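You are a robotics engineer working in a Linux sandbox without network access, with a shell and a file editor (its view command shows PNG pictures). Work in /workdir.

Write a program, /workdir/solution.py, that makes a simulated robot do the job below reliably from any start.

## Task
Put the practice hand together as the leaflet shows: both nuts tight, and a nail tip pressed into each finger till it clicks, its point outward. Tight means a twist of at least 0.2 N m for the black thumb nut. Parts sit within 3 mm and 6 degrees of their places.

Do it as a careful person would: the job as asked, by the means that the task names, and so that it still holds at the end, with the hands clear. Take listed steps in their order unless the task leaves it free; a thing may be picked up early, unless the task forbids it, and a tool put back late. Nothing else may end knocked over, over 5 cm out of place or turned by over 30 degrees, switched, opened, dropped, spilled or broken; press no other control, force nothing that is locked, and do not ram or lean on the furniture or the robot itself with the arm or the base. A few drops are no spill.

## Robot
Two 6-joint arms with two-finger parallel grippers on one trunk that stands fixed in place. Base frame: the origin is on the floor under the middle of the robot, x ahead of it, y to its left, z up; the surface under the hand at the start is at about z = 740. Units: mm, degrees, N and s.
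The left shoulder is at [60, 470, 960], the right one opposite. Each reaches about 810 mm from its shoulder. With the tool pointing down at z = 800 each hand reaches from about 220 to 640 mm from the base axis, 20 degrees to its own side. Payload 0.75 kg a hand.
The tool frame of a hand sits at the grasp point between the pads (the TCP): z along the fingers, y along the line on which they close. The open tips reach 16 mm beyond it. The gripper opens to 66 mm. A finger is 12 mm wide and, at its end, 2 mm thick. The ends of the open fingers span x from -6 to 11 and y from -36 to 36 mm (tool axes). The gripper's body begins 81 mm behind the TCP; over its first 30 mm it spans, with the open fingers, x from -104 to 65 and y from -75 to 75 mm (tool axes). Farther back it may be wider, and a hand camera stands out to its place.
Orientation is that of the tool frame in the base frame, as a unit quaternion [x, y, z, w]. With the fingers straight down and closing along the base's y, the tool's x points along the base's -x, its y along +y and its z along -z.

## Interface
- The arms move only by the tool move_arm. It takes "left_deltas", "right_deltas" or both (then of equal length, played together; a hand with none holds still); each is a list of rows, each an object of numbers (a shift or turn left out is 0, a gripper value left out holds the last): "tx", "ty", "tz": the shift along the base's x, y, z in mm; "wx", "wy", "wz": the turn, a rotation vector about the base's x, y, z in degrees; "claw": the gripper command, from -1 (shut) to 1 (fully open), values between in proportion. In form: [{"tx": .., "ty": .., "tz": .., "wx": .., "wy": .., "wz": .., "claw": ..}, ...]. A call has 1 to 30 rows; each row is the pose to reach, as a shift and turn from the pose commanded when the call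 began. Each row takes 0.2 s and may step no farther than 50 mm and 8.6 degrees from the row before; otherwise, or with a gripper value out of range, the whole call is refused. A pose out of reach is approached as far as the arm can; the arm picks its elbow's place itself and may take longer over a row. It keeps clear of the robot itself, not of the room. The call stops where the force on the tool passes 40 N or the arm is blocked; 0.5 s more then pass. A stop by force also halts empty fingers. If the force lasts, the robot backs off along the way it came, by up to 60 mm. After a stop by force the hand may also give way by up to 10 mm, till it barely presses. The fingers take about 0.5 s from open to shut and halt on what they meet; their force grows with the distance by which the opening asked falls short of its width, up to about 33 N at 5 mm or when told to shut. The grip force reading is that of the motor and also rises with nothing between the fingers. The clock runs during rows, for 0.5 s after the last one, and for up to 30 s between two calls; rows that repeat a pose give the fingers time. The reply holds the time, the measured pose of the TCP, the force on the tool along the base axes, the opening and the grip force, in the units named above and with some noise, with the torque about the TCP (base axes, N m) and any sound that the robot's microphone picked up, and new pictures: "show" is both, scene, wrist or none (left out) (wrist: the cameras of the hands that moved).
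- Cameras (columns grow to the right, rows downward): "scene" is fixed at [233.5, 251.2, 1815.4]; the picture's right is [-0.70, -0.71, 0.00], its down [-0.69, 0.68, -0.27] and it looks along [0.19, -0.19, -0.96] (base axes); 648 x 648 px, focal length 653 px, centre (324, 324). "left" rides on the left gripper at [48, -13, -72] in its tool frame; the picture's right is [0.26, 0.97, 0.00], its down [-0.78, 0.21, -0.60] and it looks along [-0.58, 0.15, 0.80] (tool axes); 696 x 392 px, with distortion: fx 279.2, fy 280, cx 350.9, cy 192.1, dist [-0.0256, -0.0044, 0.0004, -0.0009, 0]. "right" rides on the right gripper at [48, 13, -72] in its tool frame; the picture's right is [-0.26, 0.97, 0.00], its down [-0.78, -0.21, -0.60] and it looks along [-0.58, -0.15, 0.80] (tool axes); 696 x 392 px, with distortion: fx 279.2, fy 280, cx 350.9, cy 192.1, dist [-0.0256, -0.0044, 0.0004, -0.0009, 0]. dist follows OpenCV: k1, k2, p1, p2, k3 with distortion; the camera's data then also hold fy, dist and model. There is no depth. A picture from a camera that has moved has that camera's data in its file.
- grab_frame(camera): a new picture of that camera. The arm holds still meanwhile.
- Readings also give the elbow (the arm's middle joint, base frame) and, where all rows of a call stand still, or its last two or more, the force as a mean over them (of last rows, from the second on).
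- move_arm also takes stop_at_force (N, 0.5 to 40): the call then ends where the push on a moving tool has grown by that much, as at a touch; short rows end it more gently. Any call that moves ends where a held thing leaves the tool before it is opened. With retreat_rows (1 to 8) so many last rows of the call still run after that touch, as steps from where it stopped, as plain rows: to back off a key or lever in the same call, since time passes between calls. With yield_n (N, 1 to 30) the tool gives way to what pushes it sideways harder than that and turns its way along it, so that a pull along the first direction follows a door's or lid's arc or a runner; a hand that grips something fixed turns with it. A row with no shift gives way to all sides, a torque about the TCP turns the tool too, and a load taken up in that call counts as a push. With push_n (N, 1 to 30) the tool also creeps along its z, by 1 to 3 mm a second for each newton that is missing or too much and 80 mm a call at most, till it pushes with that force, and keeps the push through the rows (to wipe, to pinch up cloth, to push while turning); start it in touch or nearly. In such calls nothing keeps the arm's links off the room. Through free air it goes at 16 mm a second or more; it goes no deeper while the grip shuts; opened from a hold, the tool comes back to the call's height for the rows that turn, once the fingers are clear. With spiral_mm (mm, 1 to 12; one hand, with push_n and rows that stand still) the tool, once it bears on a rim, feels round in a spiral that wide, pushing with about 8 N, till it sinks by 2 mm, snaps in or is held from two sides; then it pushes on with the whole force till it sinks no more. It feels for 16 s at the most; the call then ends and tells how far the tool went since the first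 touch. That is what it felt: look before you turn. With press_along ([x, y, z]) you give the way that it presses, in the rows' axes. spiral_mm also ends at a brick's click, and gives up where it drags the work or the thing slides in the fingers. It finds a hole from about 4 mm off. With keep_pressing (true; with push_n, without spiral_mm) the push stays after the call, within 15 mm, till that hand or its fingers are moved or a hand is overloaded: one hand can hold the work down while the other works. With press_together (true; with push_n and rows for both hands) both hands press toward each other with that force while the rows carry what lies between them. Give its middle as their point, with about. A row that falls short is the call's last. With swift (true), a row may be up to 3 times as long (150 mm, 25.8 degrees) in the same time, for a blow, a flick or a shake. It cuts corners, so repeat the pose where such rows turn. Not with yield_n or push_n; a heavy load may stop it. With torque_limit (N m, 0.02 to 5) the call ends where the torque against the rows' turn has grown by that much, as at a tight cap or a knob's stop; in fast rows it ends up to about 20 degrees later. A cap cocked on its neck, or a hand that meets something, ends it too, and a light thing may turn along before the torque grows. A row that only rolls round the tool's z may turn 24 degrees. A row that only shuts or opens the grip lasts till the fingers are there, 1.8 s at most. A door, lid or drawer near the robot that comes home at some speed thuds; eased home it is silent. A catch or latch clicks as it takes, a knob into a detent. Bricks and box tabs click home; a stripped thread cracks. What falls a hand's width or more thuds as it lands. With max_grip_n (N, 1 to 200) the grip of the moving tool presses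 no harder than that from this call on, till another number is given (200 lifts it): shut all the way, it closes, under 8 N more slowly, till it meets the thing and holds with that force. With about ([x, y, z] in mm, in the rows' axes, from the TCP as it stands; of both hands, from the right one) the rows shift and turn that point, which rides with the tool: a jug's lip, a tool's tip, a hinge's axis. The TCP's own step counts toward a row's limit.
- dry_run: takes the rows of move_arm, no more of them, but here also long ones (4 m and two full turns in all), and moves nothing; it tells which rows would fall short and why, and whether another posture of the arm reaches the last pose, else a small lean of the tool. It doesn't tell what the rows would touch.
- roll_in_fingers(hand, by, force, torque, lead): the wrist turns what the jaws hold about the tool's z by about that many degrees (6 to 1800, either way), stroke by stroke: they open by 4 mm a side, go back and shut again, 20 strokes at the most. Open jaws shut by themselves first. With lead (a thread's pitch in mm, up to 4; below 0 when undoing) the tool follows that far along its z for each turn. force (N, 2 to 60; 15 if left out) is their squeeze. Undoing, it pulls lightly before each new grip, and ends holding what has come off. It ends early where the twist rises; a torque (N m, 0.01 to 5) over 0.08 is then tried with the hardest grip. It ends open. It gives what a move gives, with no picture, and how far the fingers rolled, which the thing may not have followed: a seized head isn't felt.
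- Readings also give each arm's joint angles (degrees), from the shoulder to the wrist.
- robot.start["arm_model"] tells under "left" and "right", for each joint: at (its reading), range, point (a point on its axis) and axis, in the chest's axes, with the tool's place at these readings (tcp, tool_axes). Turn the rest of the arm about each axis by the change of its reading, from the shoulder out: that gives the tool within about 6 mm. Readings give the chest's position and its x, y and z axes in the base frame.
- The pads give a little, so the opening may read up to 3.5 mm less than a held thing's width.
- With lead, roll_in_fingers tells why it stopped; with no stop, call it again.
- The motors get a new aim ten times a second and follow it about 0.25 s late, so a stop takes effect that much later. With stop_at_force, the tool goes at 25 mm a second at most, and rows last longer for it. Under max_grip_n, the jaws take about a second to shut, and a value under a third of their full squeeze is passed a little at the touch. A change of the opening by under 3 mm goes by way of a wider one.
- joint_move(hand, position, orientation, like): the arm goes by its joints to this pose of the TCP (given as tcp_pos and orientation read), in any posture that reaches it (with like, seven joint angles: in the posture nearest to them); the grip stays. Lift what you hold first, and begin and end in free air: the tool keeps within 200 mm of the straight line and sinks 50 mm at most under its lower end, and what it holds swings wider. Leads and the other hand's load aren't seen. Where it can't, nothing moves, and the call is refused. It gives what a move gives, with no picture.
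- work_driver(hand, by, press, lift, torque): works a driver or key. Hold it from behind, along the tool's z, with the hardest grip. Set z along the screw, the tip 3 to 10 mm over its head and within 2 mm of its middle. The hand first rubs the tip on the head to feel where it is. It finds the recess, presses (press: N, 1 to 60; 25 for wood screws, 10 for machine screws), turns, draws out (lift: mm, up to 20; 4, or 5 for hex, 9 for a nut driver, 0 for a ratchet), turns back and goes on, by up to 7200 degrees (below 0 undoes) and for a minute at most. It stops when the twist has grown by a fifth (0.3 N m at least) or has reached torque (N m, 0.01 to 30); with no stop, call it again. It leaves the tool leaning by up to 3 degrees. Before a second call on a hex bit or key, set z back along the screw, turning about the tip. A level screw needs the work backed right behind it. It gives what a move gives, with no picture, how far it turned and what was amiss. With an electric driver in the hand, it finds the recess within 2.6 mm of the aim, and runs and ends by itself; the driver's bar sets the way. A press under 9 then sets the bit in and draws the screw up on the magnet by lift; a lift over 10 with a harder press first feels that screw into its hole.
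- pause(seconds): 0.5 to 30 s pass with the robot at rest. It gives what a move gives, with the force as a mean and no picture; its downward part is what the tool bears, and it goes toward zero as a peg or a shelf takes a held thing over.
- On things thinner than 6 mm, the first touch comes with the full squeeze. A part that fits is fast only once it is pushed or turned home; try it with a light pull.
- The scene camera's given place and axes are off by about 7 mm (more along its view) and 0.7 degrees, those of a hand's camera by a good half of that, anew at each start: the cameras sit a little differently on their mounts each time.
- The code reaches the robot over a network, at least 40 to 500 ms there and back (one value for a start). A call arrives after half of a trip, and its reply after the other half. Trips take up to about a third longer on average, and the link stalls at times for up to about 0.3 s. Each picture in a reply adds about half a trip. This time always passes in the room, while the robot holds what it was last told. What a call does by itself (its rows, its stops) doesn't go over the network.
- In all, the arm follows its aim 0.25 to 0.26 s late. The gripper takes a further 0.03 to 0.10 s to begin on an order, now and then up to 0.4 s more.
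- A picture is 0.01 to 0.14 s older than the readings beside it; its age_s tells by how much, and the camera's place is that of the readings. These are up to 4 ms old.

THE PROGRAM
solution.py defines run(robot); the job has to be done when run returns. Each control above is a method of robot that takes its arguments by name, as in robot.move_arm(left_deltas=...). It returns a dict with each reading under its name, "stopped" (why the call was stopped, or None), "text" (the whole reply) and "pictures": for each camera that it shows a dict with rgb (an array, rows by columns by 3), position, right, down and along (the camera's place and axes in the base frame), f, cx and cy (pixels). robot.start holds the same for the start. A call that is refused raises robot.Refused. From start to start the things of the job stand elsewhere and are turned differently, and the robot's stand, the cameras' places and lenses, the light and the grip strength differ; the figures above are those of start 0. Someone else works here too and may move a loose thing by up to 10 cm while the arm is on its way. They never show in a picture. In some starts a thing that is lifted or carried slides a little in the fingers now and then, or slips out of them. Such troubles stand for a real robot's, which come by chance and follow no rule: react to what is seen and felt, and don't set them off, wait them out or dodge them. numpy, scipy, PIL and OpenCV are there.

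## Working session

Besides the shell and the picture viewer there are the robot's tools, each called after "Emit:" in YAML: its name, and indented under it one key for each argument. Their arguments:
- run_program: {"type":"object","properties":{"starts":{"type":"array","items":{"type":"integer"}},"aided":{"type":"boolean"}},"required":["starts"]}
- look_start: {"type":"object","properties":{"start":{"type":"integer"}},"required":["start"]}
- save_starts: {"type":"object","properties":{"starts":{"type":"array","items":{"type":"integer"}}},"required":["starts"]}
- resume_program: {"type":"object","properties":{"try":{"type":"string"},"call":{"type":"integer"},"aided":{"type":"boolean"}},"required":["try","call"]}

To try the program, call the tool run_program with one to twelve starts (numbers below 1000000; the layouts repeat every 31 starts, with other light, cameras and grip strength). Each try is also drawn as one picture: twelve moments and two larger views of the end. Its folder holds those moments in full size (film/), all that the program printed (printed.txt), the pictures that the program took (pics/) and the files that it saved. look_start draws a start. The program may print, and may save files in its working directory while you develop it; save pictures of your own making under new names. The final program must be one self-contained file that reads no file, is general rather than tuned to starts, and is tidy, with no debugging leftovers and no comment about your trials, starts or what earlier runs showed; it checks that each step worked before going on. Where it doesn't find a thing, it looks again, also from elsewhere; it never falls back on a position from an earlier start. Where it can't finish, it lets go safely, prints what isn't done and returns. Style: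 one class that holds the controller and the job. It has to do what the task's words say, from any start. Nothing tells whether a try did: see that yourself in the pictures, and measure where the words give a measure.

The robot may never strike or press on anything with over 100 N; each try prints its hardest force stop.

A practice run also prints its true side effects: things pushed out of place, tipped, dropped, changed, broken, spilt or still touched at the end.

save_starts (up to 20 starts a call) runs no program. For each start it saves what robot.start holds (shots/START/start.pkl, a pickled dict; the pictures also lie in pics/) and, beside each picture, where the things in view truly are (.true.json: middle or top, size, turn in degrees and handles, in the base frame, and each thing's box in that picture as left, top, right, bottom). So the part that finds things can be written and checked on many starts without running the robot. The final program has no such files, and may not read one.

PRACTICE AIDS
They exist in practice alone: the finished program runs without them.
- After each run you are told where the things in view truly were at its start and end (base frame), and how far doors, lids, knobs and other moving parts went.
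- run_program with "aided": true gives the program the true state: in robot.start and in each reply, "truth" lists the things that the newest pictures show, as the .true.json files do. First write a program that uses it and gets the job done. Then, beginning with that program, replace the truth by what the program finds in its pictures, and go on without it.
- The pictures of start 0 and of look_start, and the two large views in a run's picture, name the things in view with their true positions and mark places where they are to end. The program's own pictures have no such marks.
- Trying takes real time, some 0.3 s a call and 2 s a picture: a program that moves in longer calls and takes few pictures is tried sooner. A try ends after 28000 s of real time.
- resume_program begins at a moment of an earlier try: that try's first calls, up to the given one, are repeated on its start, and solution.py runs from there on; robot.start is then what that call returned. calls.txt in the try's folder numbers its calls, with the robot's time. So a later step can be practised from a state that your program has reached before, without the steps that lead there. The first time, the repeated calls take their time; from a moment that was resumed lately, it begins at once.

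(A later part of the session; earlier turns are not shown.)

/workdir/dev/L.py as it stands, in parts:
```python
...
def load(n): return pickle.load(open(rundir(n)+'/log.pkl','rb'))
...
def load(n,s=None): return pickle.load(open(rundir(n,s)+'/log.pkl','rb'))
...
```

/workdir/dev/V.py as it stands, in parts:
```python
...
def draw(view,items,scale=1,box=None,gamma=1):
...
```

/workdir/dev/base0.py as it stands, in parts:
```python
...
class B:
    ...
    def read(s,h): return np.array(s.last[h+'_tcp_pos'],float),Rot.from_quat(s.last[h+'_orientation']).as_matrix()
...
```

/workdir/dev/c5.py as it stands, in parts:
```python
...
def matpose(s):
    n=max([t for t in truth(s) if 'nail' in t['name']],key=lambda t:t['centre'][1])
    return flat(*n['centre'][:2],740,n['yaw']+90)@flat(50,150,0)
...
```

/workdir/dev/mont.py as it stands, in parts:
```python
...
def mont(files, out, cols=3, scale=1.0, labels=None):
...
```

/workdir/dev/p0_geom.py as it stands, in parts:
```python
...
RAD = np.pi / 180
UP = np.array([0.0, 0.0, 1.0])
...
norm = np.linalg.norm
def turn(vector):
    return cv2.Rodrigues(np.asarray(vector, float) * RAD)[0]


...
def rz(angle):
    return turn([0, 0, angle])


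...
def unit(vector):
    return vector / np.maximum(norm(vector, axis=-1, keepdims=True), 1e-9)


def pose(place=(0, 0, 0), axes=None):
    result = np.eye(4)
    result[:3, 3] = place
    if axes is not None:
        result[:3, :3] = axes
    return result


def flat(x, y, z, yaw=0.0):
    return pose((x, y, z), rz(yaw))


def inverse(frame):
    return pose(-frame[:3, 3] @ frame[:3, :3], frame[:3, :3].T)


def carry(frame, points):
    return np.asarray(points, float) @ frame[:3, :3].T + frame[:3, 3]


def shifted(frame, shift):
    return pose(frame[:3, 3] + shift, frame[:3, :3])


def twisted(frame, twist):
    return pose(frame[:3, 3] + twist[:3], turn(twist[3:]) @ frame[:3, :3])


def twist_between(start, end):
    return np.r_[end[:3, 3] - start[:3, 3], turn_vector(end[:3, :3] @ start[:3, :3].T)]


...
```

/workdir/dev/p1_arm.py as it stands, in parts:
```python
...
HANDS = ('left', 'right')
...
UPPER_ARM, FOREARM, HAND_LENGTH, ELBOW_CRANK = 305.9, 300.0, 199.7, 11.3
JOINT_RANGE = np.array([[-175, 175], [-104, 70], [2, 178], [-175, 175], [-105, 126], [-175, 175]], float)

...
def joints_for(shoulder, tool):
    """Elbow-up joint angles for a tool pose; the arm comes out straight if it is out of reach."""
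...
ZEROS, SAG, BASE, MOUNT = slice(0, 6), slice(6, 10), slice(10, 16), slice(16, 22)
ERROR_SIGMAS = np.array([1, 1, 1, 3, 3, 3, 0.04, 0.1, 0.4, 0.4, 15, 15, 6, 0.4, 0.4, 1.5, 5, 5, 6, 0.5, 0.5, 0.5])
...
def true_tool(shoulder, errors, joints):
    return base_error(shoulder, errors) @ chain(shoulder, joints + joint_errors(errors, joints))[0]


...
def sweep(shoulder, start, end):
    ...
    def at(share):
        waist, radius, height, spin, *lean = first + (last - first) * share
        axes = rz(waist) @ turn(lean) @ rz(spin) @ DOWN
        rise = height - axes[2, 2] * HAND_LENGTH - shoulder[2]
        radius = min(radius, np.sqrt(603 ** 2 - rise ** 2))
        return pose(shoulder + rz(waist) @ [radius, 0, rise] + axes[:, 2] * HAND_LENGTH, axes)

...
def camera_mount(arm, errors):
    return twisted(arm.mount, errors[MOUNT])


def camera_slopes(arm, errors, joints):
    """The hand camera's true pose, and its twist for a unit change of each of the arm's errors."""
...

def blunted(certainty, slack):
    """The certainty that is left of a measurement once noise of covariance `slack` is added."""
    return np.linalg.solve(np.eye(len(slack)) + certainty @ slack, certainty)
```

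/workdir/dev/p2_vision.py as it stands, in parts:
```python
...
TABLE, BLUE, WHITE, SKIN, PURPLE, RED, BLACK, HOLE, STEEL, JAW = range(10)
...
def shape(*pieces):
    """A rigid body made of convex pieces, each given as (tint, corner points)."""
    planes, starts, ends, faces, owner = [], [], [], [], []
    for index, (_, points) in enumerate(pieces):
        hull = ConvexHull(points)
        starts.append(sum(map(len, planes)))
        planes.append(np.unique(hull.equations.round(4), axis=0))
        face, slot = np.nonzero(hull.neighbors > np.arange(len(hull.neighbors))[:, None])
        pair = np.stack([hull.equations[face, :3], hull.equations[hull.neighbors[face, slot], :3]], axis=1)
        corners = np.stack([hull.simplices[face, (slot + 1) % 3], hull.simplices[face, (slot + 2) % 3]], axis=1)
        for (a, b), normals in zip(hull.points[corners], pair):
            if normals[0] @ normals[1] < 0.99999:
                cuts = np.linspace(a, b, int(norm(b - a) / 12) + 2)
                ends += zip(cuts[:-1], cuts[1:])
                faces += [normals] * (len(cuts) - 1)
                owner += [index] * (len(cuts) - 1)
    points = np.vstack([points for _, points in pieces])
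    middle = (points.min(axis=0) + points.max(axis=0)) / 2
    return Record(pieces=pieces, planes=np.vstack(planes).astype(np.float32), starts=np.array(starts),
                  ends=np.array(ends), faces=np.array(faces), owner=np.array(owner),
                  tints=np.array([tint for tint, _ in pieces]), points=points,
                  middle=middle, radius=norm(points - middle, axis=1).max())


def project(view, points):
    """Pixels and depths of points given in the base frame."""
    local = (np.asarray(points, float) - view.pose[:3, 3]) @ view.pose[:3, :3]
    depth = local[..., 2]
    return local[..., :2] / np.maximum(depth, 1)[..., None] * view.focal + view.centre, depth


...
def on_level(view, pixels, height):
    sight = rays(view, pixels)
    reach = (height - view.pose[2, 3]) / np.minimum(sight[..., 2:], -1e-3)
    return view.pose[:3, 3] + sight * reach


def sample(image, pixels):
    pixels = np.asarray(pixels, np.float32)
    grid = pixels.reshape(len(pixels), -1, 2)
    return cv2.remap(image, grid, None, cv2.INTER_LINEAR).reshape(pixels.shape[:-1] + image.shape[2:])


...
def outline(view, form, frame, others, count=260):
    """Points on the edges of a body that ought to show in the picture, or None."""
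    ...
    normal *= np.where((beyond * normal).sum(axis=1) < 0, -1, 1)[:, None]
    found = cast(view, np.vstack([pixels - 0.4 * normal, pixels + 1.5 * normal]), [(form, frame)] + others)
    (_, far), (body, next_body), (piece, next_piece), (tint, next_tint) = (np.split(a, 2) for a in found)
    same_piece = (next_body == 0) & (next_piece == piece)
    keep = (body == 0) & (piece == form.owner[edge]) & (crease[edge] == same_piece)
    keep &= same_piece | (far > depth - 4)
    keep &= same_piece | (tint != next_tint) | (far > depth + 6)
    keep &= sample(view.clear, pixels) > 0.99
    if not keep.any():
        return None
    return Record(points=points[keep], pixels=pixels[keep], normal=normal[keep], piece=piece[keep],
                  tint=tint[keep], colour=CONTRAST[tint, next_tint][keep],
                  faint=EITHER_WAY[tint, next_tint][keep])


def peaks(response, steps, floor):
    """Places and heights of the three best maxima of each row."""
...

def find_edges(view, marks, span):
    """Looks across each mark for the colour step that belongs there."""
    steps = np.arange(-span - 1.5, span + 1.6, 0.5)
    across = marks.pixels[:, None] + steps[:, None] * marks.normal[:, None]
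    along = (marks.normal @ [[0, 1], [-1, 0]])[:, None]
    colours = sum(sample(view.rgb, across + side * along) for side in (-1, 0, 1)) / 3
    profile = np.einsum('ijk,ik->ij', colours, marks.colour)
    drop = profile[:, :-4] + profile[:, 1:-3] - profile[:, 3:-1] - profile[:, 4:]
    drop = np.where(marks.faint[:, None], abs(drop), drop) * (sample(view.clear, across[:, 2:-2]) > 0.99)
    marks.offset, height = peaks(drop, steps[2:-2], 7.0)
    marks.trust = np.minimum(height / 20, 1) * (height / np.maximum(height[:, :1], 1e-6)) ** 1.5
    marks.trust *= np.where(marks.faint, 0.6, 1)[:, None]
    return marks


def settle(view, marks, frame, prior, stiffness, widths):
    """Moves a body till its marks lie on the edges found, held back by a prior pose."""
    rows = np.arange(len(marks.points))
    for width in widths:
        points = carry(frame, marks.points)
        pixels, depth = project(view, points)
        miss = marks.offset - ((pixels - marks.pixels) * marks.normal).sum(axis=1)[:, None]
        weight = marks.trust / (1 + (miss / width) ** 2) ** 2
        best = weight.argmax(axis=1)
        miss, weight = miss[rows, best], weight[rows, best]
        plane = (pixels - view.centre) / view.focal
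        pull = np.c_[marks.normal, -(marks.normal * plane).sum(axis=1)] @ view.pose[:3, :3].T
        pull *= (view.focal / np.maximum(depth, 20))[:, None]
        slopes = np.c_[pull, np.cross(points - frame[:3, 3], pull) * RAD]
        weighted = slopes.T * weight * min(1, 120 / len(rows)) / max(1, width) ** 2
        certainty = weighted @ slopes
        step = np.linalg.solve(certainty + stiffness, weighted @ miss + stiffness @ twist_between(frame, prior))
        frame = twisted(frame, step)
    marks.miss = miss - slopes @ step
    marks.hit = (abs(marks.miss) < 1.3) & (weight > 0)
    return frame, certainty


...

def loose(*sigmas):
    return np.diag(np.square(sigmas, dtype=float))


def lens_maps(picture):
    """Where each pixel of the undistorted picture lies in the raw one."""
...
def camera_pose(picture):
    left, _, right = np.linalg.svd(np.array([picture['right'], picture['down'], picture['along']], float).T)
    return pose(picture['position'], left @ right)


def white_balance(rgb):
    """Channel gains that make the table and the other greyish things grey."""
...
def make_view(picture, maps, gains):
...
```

Emit:
run_program:
  starts: [0]

```text
start 0: the program ran to its end; ended at 257 s after 227 calls; force stops 0; side effects: none; picture: runs/009_start0/film.png
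truly, at the start (base frame, mm): hand rest middle [461.0, 25.0, 784.0], turned -90.0 degrees; round riser middle [294.0, 133.0, 749.0], turned -126.0 degrees; round riser middle [286.0, -86.0, 749.0], turned 83.0 degrees; finger bolster middle [320.0, 371.0, 760.0], turned 64.0 degrees; palm shell middle [517.0, 205.0, 755.0], turned -90.0 degrees; practice thumb middle [553.0, -327.0, 755.0], turned -65.0 degrees; medium practice finger middle [578.0, -139.0, 755.0], turned 74.0 degrees; long practice finger middle [333.0, -429.0, 749.0], turned 116.0 degrees; medium practice finger middle [498.0, -90.0, 755.0], turned 93.0 degrees; short practice finger middle [583.0, -422.0, 749.0], turned -153.0 degrees; domed hand shell middle [547.0, 370.0, 753.0], turned -133.0 degrees; black thumb nut middle [616.0, -236.0, 747.0], turned 127.0 degrees; black thumb nut middle [561.0, -264.0, 752.0], turned 22.0 degrees; red nail tip middle [408.0, -130.0, 757.0], turned -90.0 degrees; red nail tip middle [408.0, -180.0, 757.0], turned -90.0 degrees; red nail tip middle [408.0, -230.0, 757.0], turned -90.0 degrees
truly, at the end (base frame, mm): hand rest middle [461.0, 25.0, 784.0], turned -90.0 degrees; round riser middle [294.0, 133.0, 749.0], turned -126.0 degrees; round riser middle [286.0, -86.0, 749.0], turned 83.0 degrees; finger bolster middle [320.0, 371.0, 760.0], turned 64.0 degrees; palm shell middle [517.0, 205.0, 755.0], turned -90.0 degrees; practice thumb middle [553.0, -327.0, 755.0], turned -65.0 degrees; medium practice finger middle [578.0, -139.0, 755.0], turned 74.0 degrees; medium practice finger middle [498.0, -90.0, 755.0], turned 93.0 degrees; short practice finger middle [583.0, -422.0, 749.0], turned -153.0 degrees; domed hand shell middle [547.0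, 370.0, 753.0], turned -133.0 degrees; black thumb nut middle [616.0, -236.0, 747.0], turned 127.0 degrees; black thumb nut middle [561.0, -264.0, 752.0], turned 22.0 degrees; red nail tip middle [408.0, -130.0, 757.0], turned -90.0 degrees; red nail tip middle [408.0, -180.0, 757.0], turned -90.0 degrees; red nail tip middle [408.0, -230.0, 757.0], turned -90.0 degrees; red nail tip middle [408.0, -280.0, 757.0], turned -90.0 degrees
hold [0.04 0.34 0.49 0.04 0.05 0.05 0.   0.04 0.  ] 23
pause [0.24 0.17 0.61 0.   0.05 0.06 0.   0.   0.  ] 42
j5 1row [0.4  0.44 0.36 0.05 0.05 0.04 0.03 0.2  0.  ] 57
j5 ramp [0.43 0.81 0.41 0.05 0.04 0.09 0.   0.21 0.18] 81
j5 hold [0.4  0.5  0.45 0.05 0.04 0.06 0.05 0.19 0.05] 104
j5 saf [0.33 0.49 0.2  0.   0.05 0.05 0.05 0.17 0.03] 120
j5 jm [0.49 0.33 0.1  0.   0.   0.   0.03 0.14 0.  ] 134
z 1row [0.27 0.23 0.58 0.   0.08 0.11 0.03 0.07 0.08] 150
z ramp [0.23 0.38 0.52 0.05 0.07 0.07 0.03 0.08 0.03] 173
z hold [0.24 0.25 0.57 0.05 0.08 0.03 0.03 0.04 0.04] 197
z saf [0.24 0.32 0.37 0.04 0.04 0.07 0.03 0.06 0.04] 212
z jm [0.33 0.22 0.41 0.   0.05 0.1  0.03 0.07 0.03] 227
tiny [0.32 0.1  0.39 0.   0.01 0.05 0.   0.03 0.05] 242
j5 big [0.56 0.72 1.35 0.   0.05 0.16 0.1  0.15 0.13] 257
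```

```bash
cd /workdir; python3 - <<'E'
import pickle,numpy as np
np.set_printoptions(precision=2,suppress=True,linewidth=200)
for n,r in pickle.load(open('runs/009_start0/log.pkl','rb')):
    if n.startswith('j5'): print(n,r[:,7])
    if n in('hold','pause','z 1row','z hold','tiny'): print(n); print(r[:,[0,1,2,4,5,7]].T)
E
```

```text
hold
[[-4.33 -4.43 -4.43 -4.43 -4.43 -4.43 -4.53 -4.53 -4.53 -4.53 -4.53 -4.53 -4.53 -4.53]
 [ 0.4   0.2   0.4   0.2   0.1  -0.3  -0.5  -0.6  -0.7  -0.7  -0.8  -0.9  -1.   -1.1 ]
 [-5.88 -6.18 -6.18 -6.38 -6.58 -6.98 -7.18 -7.28 -7.48 -7.68 -7.78 -7.98 -8.08 -8.18]
 [ 0.5   0.5   0.5   0.5   0.5   0.5   0.5   0.5   0.6   0.6   0.6   0.6   0.6   0.6 ]
 [ 0.37  0.37  0.37  0.37  0.37  0.47  0.47  0.47  0.47  0.47  0.47  0.47  0.57  0.57]
 [ 0.04  0.04  0.04  0.04  0.04  0.04 -0.06 -0.06 -0.06 -0.06 -0.06 -0.06 -0.06 -0.06]]
pause
[[-0.42 -0.42 -0.62 -0.52 -0.62 -0.72 -1.02 -1.12 -1.22 -1.02 -1.02 -1.12 -1.22 -1.52]
 [-2.64 -2.94 -3.04 -3.14 -3.24 -3.24 -3.44 -3.54 -3.54 -3.34 -3.34 -3.44 -3.44 -3.84]
 [-3.78 -4.18 -4.48 -4.58 -4.78 -5.08 -5.58 -5.78 -5.98 -6.08 -6.28 -6.38 -6.58 -6.78]
 [ 0.4   0.4   0.5   0.5   0.5   0.5   0.5   0.5   0.5   0.5   0.6   0.6   0.6   0.6 ]
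 [-0.03  0.07  0.07  0.07  0.07  0.17  0.17  0.17  0.17  0.17  0.17  0.27  0.27  0.27]
 [ 0.34  0.34  0.34  0.34  0.34  0.34  0.34  0.34  0.34  0.34  0.34  0.34  0.34  0.34]]
j5 1row [ 0.14  0.24 -0.06  0.04  0.24 -0.06  0.14 -0.16  0.24 -0.16  0.24 -0.06 -0.36 -0.06]
j5 ramp [-0.26 -0.16  0.14 -0.06 -0.26  0.14 -0.16 -0.46 -0.36 -0.26 -0.36 -0.36  0.04  0.14]
j5 hold [-0.06 -0.16 -0.26  0.04  0.24 -0.06  0.04 -0.26  0.04 -0.26  0.04 -0.36 -0.06 -0.36]
j5 saf [-0.26 -0.06  0.04 -0.26 -0.56 -0.16 -0.26 -0.46 -0.16 -0.26 -0.46  0.04 -0.26 -0.36]
j5 jm [-0.26  0.34  0.04  0.14 -0.16 -0.06  0.04  0.14 -0.16 -0.06 -0.16 -0.26 -0.36  0.04]
z 1row
[[-0.72 -0.62 -0.72 -0.32 -0.42 -0.32 -0.32 -0.42 -0.32 -0.32 -0.12 -0.12 -0.82 -1.02]
 [-2.34 -2.04 -2.14 -2.04 -1.84 -1.84 -1.74 -1.84 -1.54 -1.54 -1.44 -1.44 -2.04 -2.14]
 [-4.88 -4.48 -4.18 -4.08 -3.98 -3.68 -4.48 -3.78 -4.38 -4.48 -4.78 -4.48 -5.68 -5.18]
 [ 0.43  0.45  0.47  0.4   0.42  0.44  0.56  0.48  0.5   0.52  0.64  0.66  0.58  0.5 ]
 [ 0.1   0.13  0.05 -0.02 -0.09 -0.06 -0.13 -0.1  -0.17 -0.13 -0.2  -0.27  0.07  0.1 ]
 [ 0.09  0.14  0.19  0.23  0.28  0.33  0.18  0.32  0.17  0.32  0.26  0.31  0.16  0.2 ]]
z hold
[[-4.13 -4.03 -4.13 -3.73 -3.63 -3.63 -3.53 -3.63 -3.33 -3.13 -3.03 -3.03 -3.23 -3.13]
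 [ 0.7   1.    0.7   0.9   0.5   0.4   0.4   0.4   0.5   0.2  -0.   -0.   -0.1  -0.2 ]
 [-4.58 -4.88 -4.28 -5.28 -4.98 -4.48 -4.88 -6.28 -5.78 -5.18 -4.68 -4.58 -4.58 -4.58]
 [ 0.43  0.45  0.37  0.6   0.52  0.44  0.46  0.68  0.6   0.52  0.44  0.46  0.48  0.4 ]
 [ 0.1   0.13  0.05  0.08  0.11  0.04  0.07  0.1   0.03  0.07  0.1   0.13  0.07  0.1 ]
 [ 0.19  0.14  0.29  0.23  0.18  0.23  0.18  0.22  0.17  0.12  0.16  0.11  0.16  0.2 ]]
tiny
[[ 0.56  0.46  0.36  0.26  0.06 -0.04 -0.24 -0.44 -0.54 -0.64 -0.64 -0.84 -0.94 -0.74]
 [-2.61 -2.71 -2.71 -2.81 -2.81 -2.91 -3.01 -2.91 -2.91 -2.91 -2.91 -2.91 -2.91 -2.61]
 [-5.35 -5.6  -5.75 -5.9  -5.95 -6.2  -6.35 -6.5  -6.65 -6.8  -6.85 -7.   -7.15 -7.2 ]
 [ 0.6   0.59  0.59  0.69  0.68  0.68  0.68  0.67  0.67  0.66  0.66  0.66  0.65  0.65]
 [-0.03 -0.03 -0.04  0.06  0.05  0.15  0.15  0.14  0.14  0.14  0.13  0.13  0.22  0.22]
 [ 0.15  0.15  0.16  0.17  0.18  0.08  0.09  0.1   0.11  0.11  0.12  0.13  0.14  0.04]]
j5 big [0.64 0.44 0.34 0.24 0.44 0.44 0.24 0.44 0.24 0.54 0.54 0.34 0.14 0.64]
```

```bash
cd /workdir
python3 - <<'E'
s=open('dev/p2_vision.py').read()
a=s.index('def settle('); b=s.index('def loose(')
s=s[:a]+'''def equations(view, marks, frame, about, width):
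    """Normal equations for the twist about a point that puts a body's marks on the edges found."""
    rows = np.arange(len(marks.points))
    points = carry(frame, marks.points)
    pixels, depth = project(view, points)
    miss = marks.offset - ((pixels - marks.pixels) * marks.normal).sum(axis=1)[:, None]
    weight = marks.trust / (1 + (miss / width) ** 2) ** 2
    best = weight.argmax(axis=1)
    marks.miss = miss[rows, best]
    plane = (pixels - view.centre) / view.focal
    pull = np.c_[marks.normal, -(marks.normal * plane).sum(axis=1)] @ view.pose[:3, :3].T
    pull *= (view.focal / np.maximum(depth, 20))[:, None]
    slopes = np.c_[pull, np.cross(points - about, pull) * RAD]
    weighted = slopes.T * weight[rows, best] * min(1, 120 / len(rows)) / max(1, width) ** 2
    return weighted @ slopes, weighted @ marks.miss


def fit(views, form, prior, spread, others=(), spans=(10, 4, 2.5)):
    """Fits a body to pictures. `spread` is the covariance of the prior pose's twist."""
    frame, stiffness = prior, np.linalg.inv(spread)
    for span in spans:
        seen = [(view, outline(view, form, frame, list(others))) for view in views]
        seen = [(view, find_edges(view, marks, span)) for view, marks in seen if marks]
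        if not seen:
            return Record(pose=prior, spread=spread, score=0.0, count=0)
        for width in span * np.array([0.9, 0.6, 0.45, 0.35]):
            terms = [equations(view, marks, frame, frame[:3, 3], width) for view, marks in seen]
            certainty, pull = map(sum, zip(*terms))
            frame = twisted(frame, np.linalg.solve(certainty + stiffness,
                                                   pull + stiffness @ twist_between(frame, prior)))
    miss, tint, faint = (np.concatenate([getattr(marks, name) for _, marks in seen])
                         for name in ('miss', 'tint', 'faint'))
    weights = np.where(faint, 0.4, 1) / np.sqrt(np.bincount(tint)[tint])
    return Record(pose=frame, spread=np.linalg.inv(certainty + stiffness), count=len(miss),
                  score=np.average(1 / (1 + (miss / 1.2) ** 4), weights=weights))


'''+s[b:]
s=s.replace("    if not keep.any():\n        return None\n    return Record(points=points[keep]","    if keep.sum() < 6:\n        return None\n    return Record(points=points[keep]")
s=s.replace('''def find_edges(view, marks, span):
    """Looks across each mark for the colour step that belongs there."""
    steps = np.arange(-span - 1.5, span + 1.6, 0.5)
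    across = marks.pixels[:, None] + steps[:, None] * marks.normal[:, None]
    along = (marks.normal @ [[0, 1], [-1, 0]])[:, None]
    colours = sum(sample(view.rgb, across + side * along) for side in (-1, 0, 1)) / 3
''','''def cross_sections(view, marks, span, sides):
    """Steps across each mark, the colours met there and whether the picture is clear there."""
    steps = np.arange(-span - 1.5, span + 1.6, 0.5)
    across = marks.pixels[:, None] + steps[:, None] * marks.normal[:, None]
    along = (marks.normal @ [[0, 1], [-1, 0]])[:, None]
    colours = sum(sample(view.rgb, across + side * along) for side in sides) / len(sides)
    return steps, colours, sample(view.clear, across) > 0.99


def find_edges(view, marks, span):
    """Looks across each mark for the colour step that belongs there."""
    steps, colours, clear = cross_sections(view, marks, span, (-1, 0, 1))
''').replace("(sample(view.clear, across[:, 2:-2]) > 0.99)","clear[:, 2:-2]")
open('dev/p2_vision.py','w').write(s)
E
cat > dev/p3_models.py <<'E'


# ---------------------------------------------------------------- the things and their places
# A part's own frame has its origin in the middle of its underside and x toward the fingertips.

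TABLE_TOP, MAT_TOP = 740.0, 746.0
MAT_SIZE, GRID_SIZE, GRID_CELLS = np.array([298.0, 778.5]), np.array([277.2, 757.6]), (14, 38)
TABLE_FRONT, TABLE_BACK, TABLE_SIDE = -200, 215, 640
STUDS, PINS, POST = [(-93, 10), (-27, 10)], [(82, -40), (82, 60)], (-2, -70)
PEGS = [(7, -36, -50), (59, -33, -15), (59, -11, -4.5), (59, 11, 5), (59, 33, 16.5)]
# Length, width and length of the white tang.
FINGERS = {'thumb': (82.5, 22, 36), 'long finger': (105.5, 19.2, 24), 'medium finger': (93.5, 18.3, 24),
           'short finger': (80.5, 16.2, 24)}


def circle(radius, x=0.0, y=0.0, sides=24):
    angles = np.arange(sides) * 2 * np.pi / sides
    return np.c_[x + radius * np.cos(angles), y + radius * np.sin(angles)]


def oblong(length, width, x=0.0, y=0.0, yaw=0.0):
    corners = np.array([[1, 1], [-1, 1], [-1, -1], [1, -1]]) * [length / 2, width / 2]
    return corners @ rz(yaw)[:2, :2].T + [x, y]


def prism(plan, *heights):
    return np.vstack([np.c_[plan, np.full(len(plan), z)] for z in heights])


def block(length, width, height, bevel):
    return np.vstack([prism(oblong(length, width), bevel, height - bevel),
                      prism(oblong(length - 2 * bevel, width - 2 * bevel), 0, height)])


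def hole(plan, height):
    return HOLE, np.vstack([prism(plan, height + 0.02), np.r_[plan.mean(axis=0), height - 0.3]])


def section(x, width, low, high):
    """A finger's cross-section: a box with well rounded corners."""
    ring = circle(1, sides=16) @ rz(11.25)[:2, :2]
    ring = np.sign(ring) * (abs(ring) / ring.max()) ** 0.62
    return np.c_[np.full(16, x), ring * [width / 2, (high - low) / 2] + [0, (high + low) / 2]]


def finger_shape(length, width, tang):
    root, tip, bed = -length / 2, length / 2, 0.93 * width
    return shape((SKIN, np.vstack([section(root + tang, width, 0, 17.8), section(tip - 24, bed, 0, 14)])),
                 (SKIN, np.vstack([section(tip - 24, bed, 0, 11.2), section(tip - 9, 0.98 * bed, 0, 11.2),
                                   section(tip - 3, 0.78 * bed, 0.4, 11.1), section(tip, 0.38 * bed, 0.8, 11.1)])),
                 (WHITE, prism(oblong(tang + 1, 13.2, root + (tang + 1) / 2), 0, 8.1)),
                 hole(oblong(12.4, 4.3, root + 10), 8.1), hole(oblong(8.2, 3.0, tip - 12.5), 11.2))


def shell_pieces(top, *levels):
    """The outline and holes that both shells share, from (height, inset) levels."""
    wrist, hand = [], []
    for z, inset in levels:
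        wrist += [prism(circle(10 - inset, x, y, 12), z) for x in (-59.1, -25) for y in (-18.3, 18.3)]
        hand += [prism(circle(10 - inset, 58.8, y, 12), z) for y in (-36.3, 36.3)]
        hand += [[(x, y - inset * np.sign(y), z) for x, y in
                  ((-31.4, 28.3), (5, 43.7), (17, 46.3), (-30.7, -28.3), (-4.6, -43.3), (5.4, -46.3))]]
    return [(SKIN, np.vstack(wrist)), (SKIN, np.vstack(hand))] + [hole(circle(3.35, x, 0, 12), top) for x in (-47, 19)]


def nail_shape():
    """The origin is where the peg leaves the shell."""
    half = np.array([[-11, 1.2], [-8.8, 5.6], [-5.8, 6.9], [1.2, 7], [7.2, 6.7], [12.2, 5.3], [16.2, 2.7], [17.8, 0.7]])
    plan = np.vstack([half, half * [1, -1]])
    return shape((RED, np.vstack([prism(plan, 0, 2.7), prism(plan * [0.7, 0.3] + [1, 0], 4)])),
                 (RED, prism(oblong(8, 3), -6, 0.5)))


def disc_shape(tint, radius, height):
    bore = circle(3.35, sides=12)
    return shape((tint, prism(circle(radius), 0, height)), hole(bore, height), (HOLE, -hole(bore, 0)[1]))


MAT = shape((BLUE, prism(oblong(*MAT_SIZE), -6, 0)))
HOLDER = shape((STEEL, prism(oblong(18.5, 10.2), -12, -0.1)))
HOLDER_PLACES = [flat(-46.8, -150 - 50 * index, 12, 180) for index in range(5)]
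FORMS = {
    'rest': shape((WHITE, block(241.7, 179.6, 12, 1.7)), (PURPLE, prism(circle(13.9, *POST), 12, 39)),
                  *[(STEEL, prism(circle(2.95, *place, 12), 12, 75)) for place in STUDS],
                  *[(STEEL, prism(circle(2.95, *place, 12), 12, 23.2)) for place in PINS]),
    'palm': shape(*shell_pieces(18.1, (0, 2.3), (2, 0), (10, 0)), (SKIN, prism(oblong(104.2, 43.2, -13, 2.6), 5, 18.1)),
                  *[(WHITE, prism(oblong(12, 4, *peg), 10, 16.8)) for peg in PEGS]),
    'dome': shape(*shell_pieces(14, (0, 0.2), (7.5, 0.2), (11, 1.7), (14, 6.7))),
    'bolster': shape((PURPLE, block(135.5, 47.9, 28, 1.4))),
    **{name: finger_shape(*size) for name, size in FINGERS.items()},
    'riser': disc_shape(WHITE, 14.05, 18),
    'nut': disc_shape(BLACK, 12.85, 13),
    'nail': nail_shape(),
}
ROUND = ('riser', 'nut')

# The gripper in its tool frame. A jaw's y counts from the inside of its tip.
TIP = np.array([2.8, 0.0, 16.0])
BLADE = np.array([[x, y, 16] for x in (-1.9, 7.6) for y in (0.15, 2.3)] +
                 [[x, y, -38] for x in (-21.1, 19.6) for y in (5.4, 23.5)])
JAW_BASE = np.vstack([BLADE[4:], [[x, y, z] for x, z in ((25.7, -44.4), (29, -49), (29.4, -55), (23, -70), (-36, -80))
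                                  for y in (7.5, 25)]])
JAWS = [(shape((JAW, BLADE * [1, side, 1])), side) for side in (1, -1)]
JAW_BASES = [(shape((JAW, JAW_BASE * [1, side, 1])), side) for side in (1, -1)]
GRIPPER = shape((JAW, prism(oblong(169, 150, -19.5), -125, -81)), (JAW, prism(oblong(52, 72, 57), -105, -60)))


def jaw_bodies(tool, opening, pieces):
    return [(form, tool @ pose([0, side * opening / 2, 0])) for form, side in pieces]


def gripper_bodies(tool, opening):
    return jaw_bodies(tool, opening, JAWS + JAW_BASES) + [(GRIPPER, tool)]


def hide_jaws(view, tool, opening):
    """Marks the pixels that the gripper's own jaws cover as unclear."""
    covered = np.zeros(view.clear.shape, np.uint8)
    for form, frame in jaw_bodies(tool, opening, JAWS + JAW_BASES):
        corners = project(view, carry(frame, form.points))[0]
        cv2.fillConvexPoly(covered, cv2.convexHull(corners.round().astype(np.int32)), 1)
    view.clear[cv2.dilate(covered, np.ones((7, 7), np.uint8)) > 0] = 0
E
cat > dev/p4_find.py <<'E'


# ---------------------------------------------------------------- finding things

CELL = 1.5
MAP_CORNER = np.array([TABLE_FRONT - 20, -TABLE_SIDE])
MAP_SHAPE = (int(2 * TABLE_SIDE / CELL), int((TABLE_BACK + 70 - TABLE_FRONT) / CELL))


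def colour_classes(rgb):
    """How much each pixel looks like blue, white, skin, purple and red, from 0 to 1."""
    red, green, blue = np.moveaxis(np.log(np.maximum(rgb, 0) + 12), -1, 0)

    def above(value, limit):
        return np.clip(0.5 + (value - limit) / 0.08, 0, 1)

    classes = {BLUE: above(blue - red, 0.26) * above(green - red, 0.07), RED: above(red - green, 0.72),
               PURPLE: above(red - green, 0.1) * above(blue - green, 0.22) * above(blue - red, -0.1)}
    classes[RED] *= 1 - classes[PURPLE]
    classes[SKIN] = above(red - green, 0.125) * above(red - blue, 0.2) * (1 - classes[RED])
    classes[WHITE] = np.clip(1 - sum(classes.values()), 0, 1)
    return classes


def find_mat(view):
    """The pose of the middle of the mat's top, from a picture that shows most of it."""
    blue = (colour_classes(view.rgb)[BLUE] > 0.5) & (view.rgb[..., 2] > 45)
    rows, columns = np.nonzero(cv2.erode(blue.astype(np.uint8), np.ones((3, 3), np.uint8)))
    points = on_level(view, np.c_[columns, rows], MAT_TOP)[:, :2]
    points = points[(abs(points - [500, 0]) < [400, 650]).all(axis=1)]
    if len(points) < 500:
        return None
    boxes = {yaw: np.percentile(points @ rz(yaw)[:2, :2], [0.2, 99.8], axis=0) for yaw in range(-45, 45)}
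    yaw = min(boxes, key=lambda angle: np.ptp(boxes[angle], axis=0).prod())
    guess = flat(0, 0, MAT_TOP, yaw) @ flat(*boxes[yaw].mean(axis=0), 0)
    return fit([view], MAT, guess, loose(40, 40, 0.001, 0.001, 0.001, 4), spans=(25, 10, 5)).pose


def grid_marks(view, mat, span):
    """Marks on the lines printed on the mat, with the light ridges found beside them."""
    points, ways = [], []
    for axis in (0, 1):
        ticks = [np.linspace(-size / 2, size / 2, 2 * cells + 1)[int(index == axis)::2]
                 for index, (size, cells) in enumerate(zip(GRID_SIZE, GRID_CELLS))]
        points.append(np.stack(np.meshgrid(*ticks, 0), axis=-1).reshape(-1, 3))
        ways.append(np.tile(np.eye(3)[axis], (len(points[-1]), 1)))
    points, ways = np.vstack(points), np.vstack(ways)
    pixels, depth = project(view, carry(mat, points))
    steep = unit(view.pose[:3, 3] - carry(mat, points))[:, 2] > 0.6
    keep = steep & (depth > 30) & (sample(view.clear, pixels) > 0.99)
    if keep.sum() < 10:
        return None
    along = project(view, carry(mat, points + ways))[0] - pixels
    marks = Record(points=points[keep], pixels=pixels[keep], normal=unit(along[keep]) @ [[0, 1], [-1, 0]])
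    steps, colours, clear = cross_sections(view, marks, span, np.linspace(-5, 5, 7))
    light = colours.mean(axis=2)
    bare = ((colour_classes(colours)[BLUE] > 0.5) & clear).all(axis=1, keepdims=True)
    ridge = light[:, 3:-3] - (light[:, :-6] + light[:, 6:]) / 2
    marks.offset, height = peaks(ridge * bare, steps[3:-3], 1.0)
    marks.trust = np.minimum(height / 5, 1) * height / np.maximum(height[:, :1], 1e-6)
    return marks


def ground_under(mat, points):
    """Height of the mat or the table under each point."""
    local = carry(inverse(mat), points)[..., :2]
    return np.where((abs(local) < MAT_SIZE / 2).all(axis=-1), MAT_TOP, TABLE_TOP)


def colour_maps(views, mat, height):
    """The table from above, as a map for each tint: 1 where it shows, -1 where it doesn't, 0 unseen."""
    cells = np.stack(np.meshgrid(*map(np.arange, MAP_SHAPE[::-1])), axis=-1) * CELL + MAP_CORNER
    points = carry(mat, np.dstack([cells, np.zeros(MAP_SHAPE)]))
    points[..., 2] = cv2.blur(ground_under(mat, points), (15, 15)) + height
    maps, total = {}, np.full(MAP_SHAPE, 1e-12, np.float32)
    for view in views:
        pixels, depth = project(view, points)
        sight = points - view.pose[:3, 3]
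        floor = cells[..., 0] - sight @ mat[:3, 0] * height / sight[..., 2] < TABLE_FRONT
        seen = (sample(view.clear, pixels) > 0.99) & (depth > 30)
        weight = (seen * (-sight[..., 2] / norm(sight, axis=2)) ** 16 * (200 / sight[..., 2]) ** 4).astype(np.float32)
        rgb = sample(view.rgb, pixels)
        classes = colour_classes(rgb)
        classes[SKIN] *= ~floor
        light = rgb.max(axis=2) + 5
        for tint, size, limit in ((HOLE, 7, 0.25), (BLACK, 27, 0.3)):
            around = cv2.morphologyEx(light, cv2.MORPH_CLOSE, np.ones((size, size), np.uint8))
            classes[tint] = np.clip((1 - light / around - limit) / 0.2, 0, 1)
        classes[BLACK] *= 1 - classes[BLUE] - classes[PURPLE] - classes[RED]
        classes[WHITE] *= 1 - classes[BLACK]
        for tint, share in classes.items():
            maps[tint] = maps.get(tint, 0) + weight * (2 * share - 1)
        total += weight
    return {tint: (votes / total).astype(np.float32) for tint, votes in maps.items()}


def stencils(form, axes, cell):
    """Weights over a body seen from above, for each tint. They sum to one on a perfect match."""
    half = int((norm(form.points[:, :2], axis=1).max() + 9) / cell)
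    canvas = np.zeros((2 * half + 1, 2 * half + 1), np.uint8)
    for tint, points in sorted(form.pieces, key=lambda piece: (piece[1] @ axes[2]).max()):
        corners = ((points @ axes[:2].T / cell + half) * 16).round().astype(np.int32)
        cv2.fillConvexPoly(canvas, cv2.convexHull(corners), int(tint), shift=4)
    masks = {tint: canvas == tint for tint in set(form.tints) - {STEEL}}
    weights = {tint: mask / np.sqrt(mask.sum()) for tint, mask in masks.items() if mask.any()}
    ring = (cv2.dilate(canvas, np.ones((7, 7), np.uint8)) > 0) & (canvas == 0)
    if form is not FORMS['riser']:
        weights[form.tints[0]] -= ring / np.sqrt(ring.sum())
    total = sum(abs(weight).sum() for weight in weights.values())
    return {tint: (weight / total).astype(np.float32) for tint, weight in weights.items()}


def likely_places(maps, mat, kind, count):
    """The poses on the table at which a kind of thing matches the colour maps best."""
    form = FORMS[kind]
    coarse = 1 + int(form.radius / 65)
    maps = {tint: np.ascontiguousarray(cv2.blur(maps[tint], (coarse | 1,) * 2)[::coarse, ::coarse])
            for tint in set(form.tints) - {STEEL}}
    best, heading = 0, 0
    for yaw in range(0, 360, 360 if kind in ROUND else 6):
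        score = sum(cv2.filter2D(maps[tint], -1, weights, borderType=cv2.BORDER_CONSTANT)
                    for tint, weights in stencils(form, rz(yaw), CELL * coarse).items())
        best, heading = np.maximum(best, score), np.where(score > best, yaw, heading)
    places = []
    while len(places) < count and best.max() > 0.4:
        row, column = np.unravel_index(best.argmax(), best.shape)
        places.append(mat @ flat(*(np.array([column, row]) * CELL * coarse + MAP_CORNER), 0, heading[row, column]))
        cv2.circle(best, (int(column), int(row)), 13, 0, -1)
    return places


def lying_poses(form, mat, frame):
    """The ways in which a body may lie here, flat or tipped over the mat's edge, each with its spread."""
    points = carry(frame, form.points)
    ways = [(shifted(frame, UP * (ground - points[:, 2].min())), loose(6, 6, 0.5, 0.3, 0.3, 6))
            for ground in np.unique(ground_under(mat, points))]
    if len(ways) == 1:
        return ways
    middle = carry(frame, form.middle)
    local = carry(inverse(mat), middle)[:2]
    axis = np.argmax(abs(local) - MAT_SIZE / 2)
    outward = mat[:3, axis] * np.sign(local[axis])
    overhang = abs(local[axis]) - MAT_SIZE[axis] / 2
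    extent = ((points - middle) @ outward).max()
    ways = [way for way, possible in zip(ways, (overhang > extent - 6, overhang < 0.2 * extent + 4)) if possible]
    for lying in {max(extent + overhang + change, 9) for change in ((-6, 0) if extent < 25 else (0,))}:
        if lying > 0.6 * extent:
            axes = turn(np.cross(UP, outward) * np.arcsin((MAT_TOP - TABLE_TOP) / lying) / RAD)
            tipped = pose(middle, axes) @ shifted(frame, -middle)
            lowest = carry(tipped, form.points)[:, 2].min()
            ways.append((shifted(tipped, UP * (TABLE_TOP - lowest)), loose(6, 6, 1.2, 6, 6, 6)))
    return ways


def best_views(views, form, frame, count):
    """The pictures that show a body best."""
    def worth(view):
        pixels, depth = project(view, carry(frame, form.points))
        shown = ((sample(view.clear, pixels) > 0.99) & (depth > 20)).mean()
        sight = view.pose[:3, 3] - frame[:3, 3]
        return shown ** 2 * sight[2] / norm(sight) ** 2

    return [view for view in sorted(views, key=worth, reverse=True)[:count] if worth(view) > 0]


def gap(first, second, enough=25.0):
    """About how far apart two (shape, pose) bodies are; below zero if they overlap."""
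    apart = norm(carry(first[1], first[0].middle) - carry(second[1], second[0].middle))
    if apart > first[0].radius + second[0].radius + enough:
        return enough
    least = enough
    for (form, frame), (other, other_frame) in ((first, second), (second, first)):
        points = carry(inverse(other_frame) @ frame, form.samples)
        points = points[(abs(points - other.middle) < other.half + least).all(axis=1)]
        if len(points):
            heights = points @ other.planes[:, :3].T + other.planes[:, 3]
            least = min(least, np.maximum.reduceat(heights, other.starts, axis=1).min())
    return least
E
python3 - <<'E'
s=open('/workdir/dev/p2_vision.py').read()
s=s.replace("""                  middle=middle, radius=norm(points - middle, axis=1).max())""","""                  samples=np.unique(np.reshape(ends, (-1, 3)).round(), axis=0),
                  middle=middle, half=np.ptp(points, axis=0) / 2, radius=norm(points - middle, axis=1).max())""")
open('/workdir/dev/p2_vision.py','w').write(s)
E
cat > dev/d11.py <<'E'
from c5 import *
for s in range(31):
    p=pickle.load(open(f'/workdir/shots/{s}/start.pkl','rb'))['pictures']['scene']
    v=make_view(p,lens_maps(p),white_balance(p['rgb']))
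    print(s,twist_between(matpose(s),find_mat(v))[[0,1,5]].round(0),end='; ')
E
time python3 dev/d11.py
```

```text
0 [ 4. 12.  1.]; 1 [-7.  7.  0.]; 2 [ 6. -3.  1.]; 3 [-22.  12.   0.]; 4 [13. 12. -0.]; 5 [ -2. -16.   1.]; 6 [-11.   1.  -1.]; 7 [-5. 13.  0.]; 8 [-86.  -5.  -1.]; 9 [-15.  -2.  -0.]; 10 [19. 11.  1.]; 11 [14. 18. -0.]; 12 [-6. 15. -0.]; 13 [0. 1. 0.]; 14 [  0. -16.  -0.]; 15 [  8. -15.   1.]; 16 [-6.  6. -0.]; 17 [ 0. -1.  1.]; 18 [-27.  -5.  -1.]; 19 [ 12. -12.   0.]; 20 [ 15. -10.   1.]; 21 [-0. -2. -0.]; 22 [ 25. -11.  -0.]; 23 [ 4. -6. -0.]; 24 [21. -5. -1.]; 25 [15. -5. -1.]; 26 [ 6.  5. -1.]; 27 [ 7.  1. -1.]; 28 [ -7. -10.  -0.]; 29 [-8. -1. -0.]; 30 [-11.  -1.  -0.]; 
real	0m5.932s
user	0m5.400s
sys	0m0.208s
```

```bash
cd /workdir; cat > dev/d11.py <<'E'
from c5 import *
ims=[]
for s in (8,18,22):
    p=pickle.load(open(f'/workdir/shots/{s}/start.pkl','rb'))['pictures']['scene']
    v=make_view(p,lens_maps(p),white_balance(p['rgb']))
    im=draw(v,[(MAT,find_mat(v))]); im[(colour_classes(v.rgb)[BLUE] > 0.5) & (v.rgb[..., 2] > 45),0]=255; ims.append(im)
mont(ims,'/workdir/v/a.png',3,0.8)
E
python3 dev/d11.py
```

```text
(no output)
```

View /workdir/v/a.png

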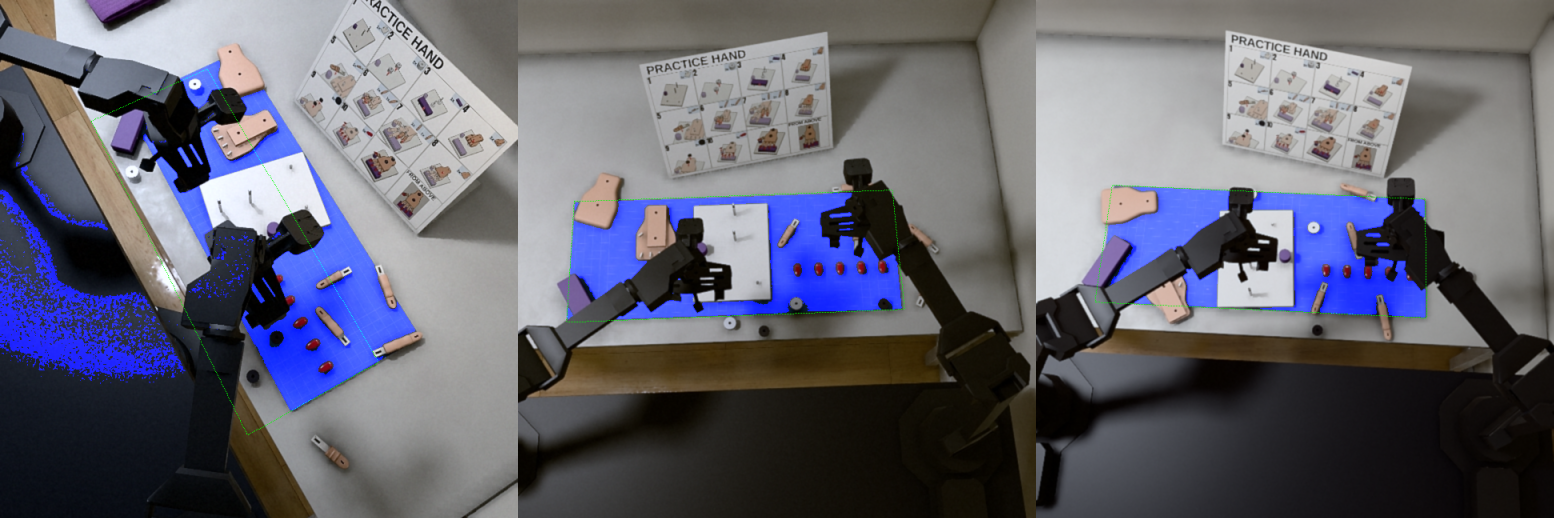

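```bash
cd /workdir; python3 - <<'E'
s=open('dev/p4_find.py').read()
a=s.index("    blue = (colour_classes(view.rgb)[BLUE] > 0.5)"); b=s.index("    return fit([view], MAT, guess")
s=s[:a]+'''    blue = colour_classes(view.rgb * np.float32([1.1, 1, 1]))[BLUE] * (view.rgb[..., 2] > 50)
    cells = np.stack(np.meshgrid(np.arange(-400, 400, 5), np.arange(-700, 700, 5), 0), axis=-1)[:, :, 0]
    best, guess = 0.2, None
    for yaw in range(-30, 31, 2):
        frame = flat(500, 0, MAT_TOP, yaw)
        share = cv2.blur(sample(blue, project(view, carry(frame, cells))[0]), tuple((MAT_SIZE / 5).astype(int)))
        if share.max() > best:
            best, guess = share.max(), frame @ pose(cells.reshape(-1, 3)[share.argmax()])
    if guess is None:
        return None
'''+s[b:]
s=s.replace('''def ground_under(''','''def calibrate(arm, views, mat, span, with_grid=False):
    """Adjusts an arm's errors till its jaws and the mat lie in its pictures where they show."""
    mat_marks, jaw_marks = [], []
    for view in views:
        close = Record(**vars(view))
        close.pose, close.clear = camera_mount(arm, arm.errors), np.ones_like(view.clear)
        for form, frame in jaw_bodies(pose(), view.opening, JAWS):
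            marks = outline(close, form, frame, jaw_bodies(pose(), view.opening, JAW_BASES), 100)
            if marks:
                jaw_marks.append((close, find_edges(close, marks, min(span, 4) if mat is not None else span), frame))
        place_view(view, arm)
        if mat is not None:
            marks = outline(view, MAT, mat, [])
            lines = with_grid and grid_marks(view, mat, span)
            mat_marks += [(view, found) for found in (marks and find_edges(view, marks, span), lines) if found]
    for width in span * np.array([0.9, 0.6, 0.45, 0.35]):
        terms = []
        for view, marks, frame in jaw_marks:
            view.pose = camera_mount(arm, arm.errors)
            slopes = np.eye(len(arm.errors))[MOUNT]
            terms.append((slopes, len(jaw_marks) * loose(0.2, 0.2, 0.2, 0.2, 0.2, 0.2),
                          *equations(view, marks, frame, view.pose[:3, 3], width if mat is None else 1.2)))
        for view, marks in mat_marks:
            view.pose, slopes = camera_slopes(arm, arm.errors, view.joints)
            terms.append((slopes, VIEW_SLACK, *equations(view, marks, mat, view.pose[:3, 3], width)))
        certainty = np.diag(ERROR_SIGMAS ** -2)
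        pull = -certainty @ arm.errors
        for slopes, slack, own_certainty, own_pull in terms:
            damped = slopes.T @ np.linalg.inv(np.eye(6) + own_certainty @ slack)
            certainty, pull = certainty + damped @ own_certainty @ slopes, pull - damped @ own_pull
        arm.errors += np.linalg.solve(certainty, pull)
    return np.mean([np.mean(abs(marks.miss[marks.trust[:, 0] > 0.5]) < 1.5) for _, marks in mat_marks
                    if marks.trust.max() > 0.5] or 0)


def place_view(view, arm):
    """Gives a hand camera's picture its true pose, and blanks the jaws in it."""
    view.tool = true_tool(arm.shoulder, arm.errors, view.joints)
    view.pose = view.tool @ camera_mount(arm, arm.errors)
    covered = np.ones(view.clear.shape, np.uint8)
    covered[1:-1, 1:-1] = 0
    for form, frame in jaw_bodies(view.tool, view.opening, JAWS + JAW_BASES):
        corners = project(view, carry(frame, form.points))[0]
        cv2.fillConvexPoly(covered, cv2.convexHull(corners.round().astype(np.int32)), 1)
    view.clear = 1 - cv2.dilate(covered, np.ones((7, 7), np.uint8)).astype(np.float32)


def ground_under(''')
s=s.replace("CELL = 1.5\n","VIEW_SLACK = loose(0.3, 0.3, 0.3, 0.07, 0.07, 0.07)\nCELL = 1.5\n")
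open('dev/p4_find.py','w').write(s)
s=open('dev/p3_models.py').read()
s=s[:s.index("\n\ndef hide_jaws")]
open('dev/p3_models.py','w').write(s)
s=open('dev/p1_arm.py').read()
s=s[:s.index("\n\ndef blunted")]
s=s.replace("np.sqrt(603 ** 2 - rise ** 2)","np.sqrt(WRIST_REACH ** 2 - rise ** 2)").replace("JOINT_RANGE =","WRIST_REACH = 596\nJOINT_RANGE =")
open('dev/p1_arm.py','w').write(s)
E
cat > dev/d11.py <<'E'
from c5 import *
import time
def toolof(l,h): return pose(l[h+'_tcp_pos'],Rotation.from_quat(l[h+'_orientation']).as_matrix())
E=[]
for s in range(31):
    p=pickle.load(open(f'/workdir/shots/{s}/start.pkl','rb'))['pictures']['scene']
    v=make_view(p,lens_maps(p),white_balance(p['rgb']))
    E.append(twist_between(matpose(s),find_mat(v))[[0,1,5]])
print(np.abs(E).max(0))
for s in (0,31,62):
    log=load(7,s); st=log[0]
    for h in HANDS:
        p0=st['pictures'][h]; maps=lens_maps(p0); g=white_balance(p0['rgb'])
        for k in (0,12):
            arm=Record(shoulder=np.add(st['chest position'],st['arm_model'][h]['point'][1]),mount=inverse(toolof(st,h))@camera_pose(p0),errors=np.zeros(22))
            vs=[]
            for l in [l for l in log if l['tag']=='rand'][k:k+10]:
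                v=make_view(l['pictures'][h],maps,g); v.opening=l[h+'_gripper_width']; v.joints=joints_for(arm.shoulder,toolof(l,h)); vs.append(v)
            mat=flat(458+k*2,20-k,746,k/10); t=time.time()
            for sp in (30,12,5): calibrate(arm,vs,None,sp)
            r=[calibrate(arm,vs,mat,sp,sp<7) for sp in (70,40,20,10,6,4,2.5)]
            print(s,h,np.array(r),arm.errors[3:6],arm.errors[10:],round(time.time()-t,1))
E
time python3 dev/d11.py
```

```text
[27.12 17.57  1.4 ]
0 left [0.7  0.84 0.91 0.94 0.98 0.99 0.99] [ 1.44 -2.39 -1.42] [-8.38 -1.82 -0.11  0.08  0.06 -0.25 -0.08 -1.89  5.55 -0.12  0.03 -0.31] 1.1
0 left [0.52 0.85 0.91 0.94 0.98 0.99 1.  ] [ 1.42 -2.47 -1.51] [  6.58 -22.14  -0.6    0.09   0.09   0.57  -0.21  -1.4    5.91  -0.05   0.03  -0.2 ] 1.1
0 right [0.82 0.92 0.93 0.96 0.97 0.99 0.99] [-0.3  -2.3   1.39] [-9.2   1.43 -0.43  0.04 -0.22 -0.07  2.19  0.81 -0.14  0.07  0.35  0.22] 1.1
0 right [0.7  0.92 0.96 0.98 0.99 0.99 1.  ] [-0.28 -2.33  1.55] [ 26.36 -19.55  -0.43   0.1   -0.31   0.85   2.14   0.67   0.21   0.     0.32   0.17] 1.1
31 left [0.66 0.8  0.91 0.94 0.98 0.99 0.99] [ 1.45 -2.39 -1.43] [-8.23 -1.88  0.31  0.16  0.22 -0.24  1.73 -3.18 -0.43 -0.37 -0.17 -0.33] 1.0
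31 left [0.53 0.82 0.91 0.93 0.98 0.98 0.99] [ 1.41 -2.51 -1.49] [  5.71 -22.24   0.43   0.12   0.07   0.61   1.62  -2.79  -0.08  -0.35  -0.19  -0.25] 1.0
31 right [0.71 0.91 0.93 0.95 0.98 0.98 0.99] [-0.27 -2.28  1.33] [-9.64  1.16 -0.6   0.01 -0.31 -0.07 -6.41 -0.26  6.08 -0.18 -0.38  0.08] 0.9
31 right [0.63 0.89 0.96 0.97 0.99 0.99 1.  ] [-0.31 -2.4   1.54] [ 26.45 -19.49  -0.68   0.1   -0.35   0.88  -6.4   -0.31   6.06  -0.22  -0.36   0.04] 1.1
62 left [0.72 0.82 0.91 0.94 0.98 0.98 0.99] [ 1.44 -2.4  -1.67] [-8.3  -1.86  0.68  0.17  0.14 -0.24  2.4   0.82 -2.26  0.01 -0.62 -0.01] 1.1
62 left [0.55 0.82 0.91 0.94 0.97 0.98 0.99] [ 1.43 -2.5  -1.54] [  5.88 -21.43   1.19   0.1    0.03   0.53   1.81   0.8   -1.56  -0.    -0.6   -0.17] 1.0
62 right [0.7  0.91 0.95 0.96 0.98 0.98 0.99] [-0.27 -2.24  1.48] [-8.93  0.8  -1.06  0.02 -0.23 -0.02 -4.27 -2.43  3.18 -0.13  0.03  0.15] 0.9
62 right [0.63 0.86 0.96 0.98 0.99 0.99 1.  ] [-0.27 -2.33  1.39] [ 25.41 -19.16  -0.54   0.09  -0.31   0.78  -4.4   -2.43   3.3   -0.16   0.09   0.15] 1.0
real	0m20.223s
user	0m19.068s
sys	0m1.110s
```

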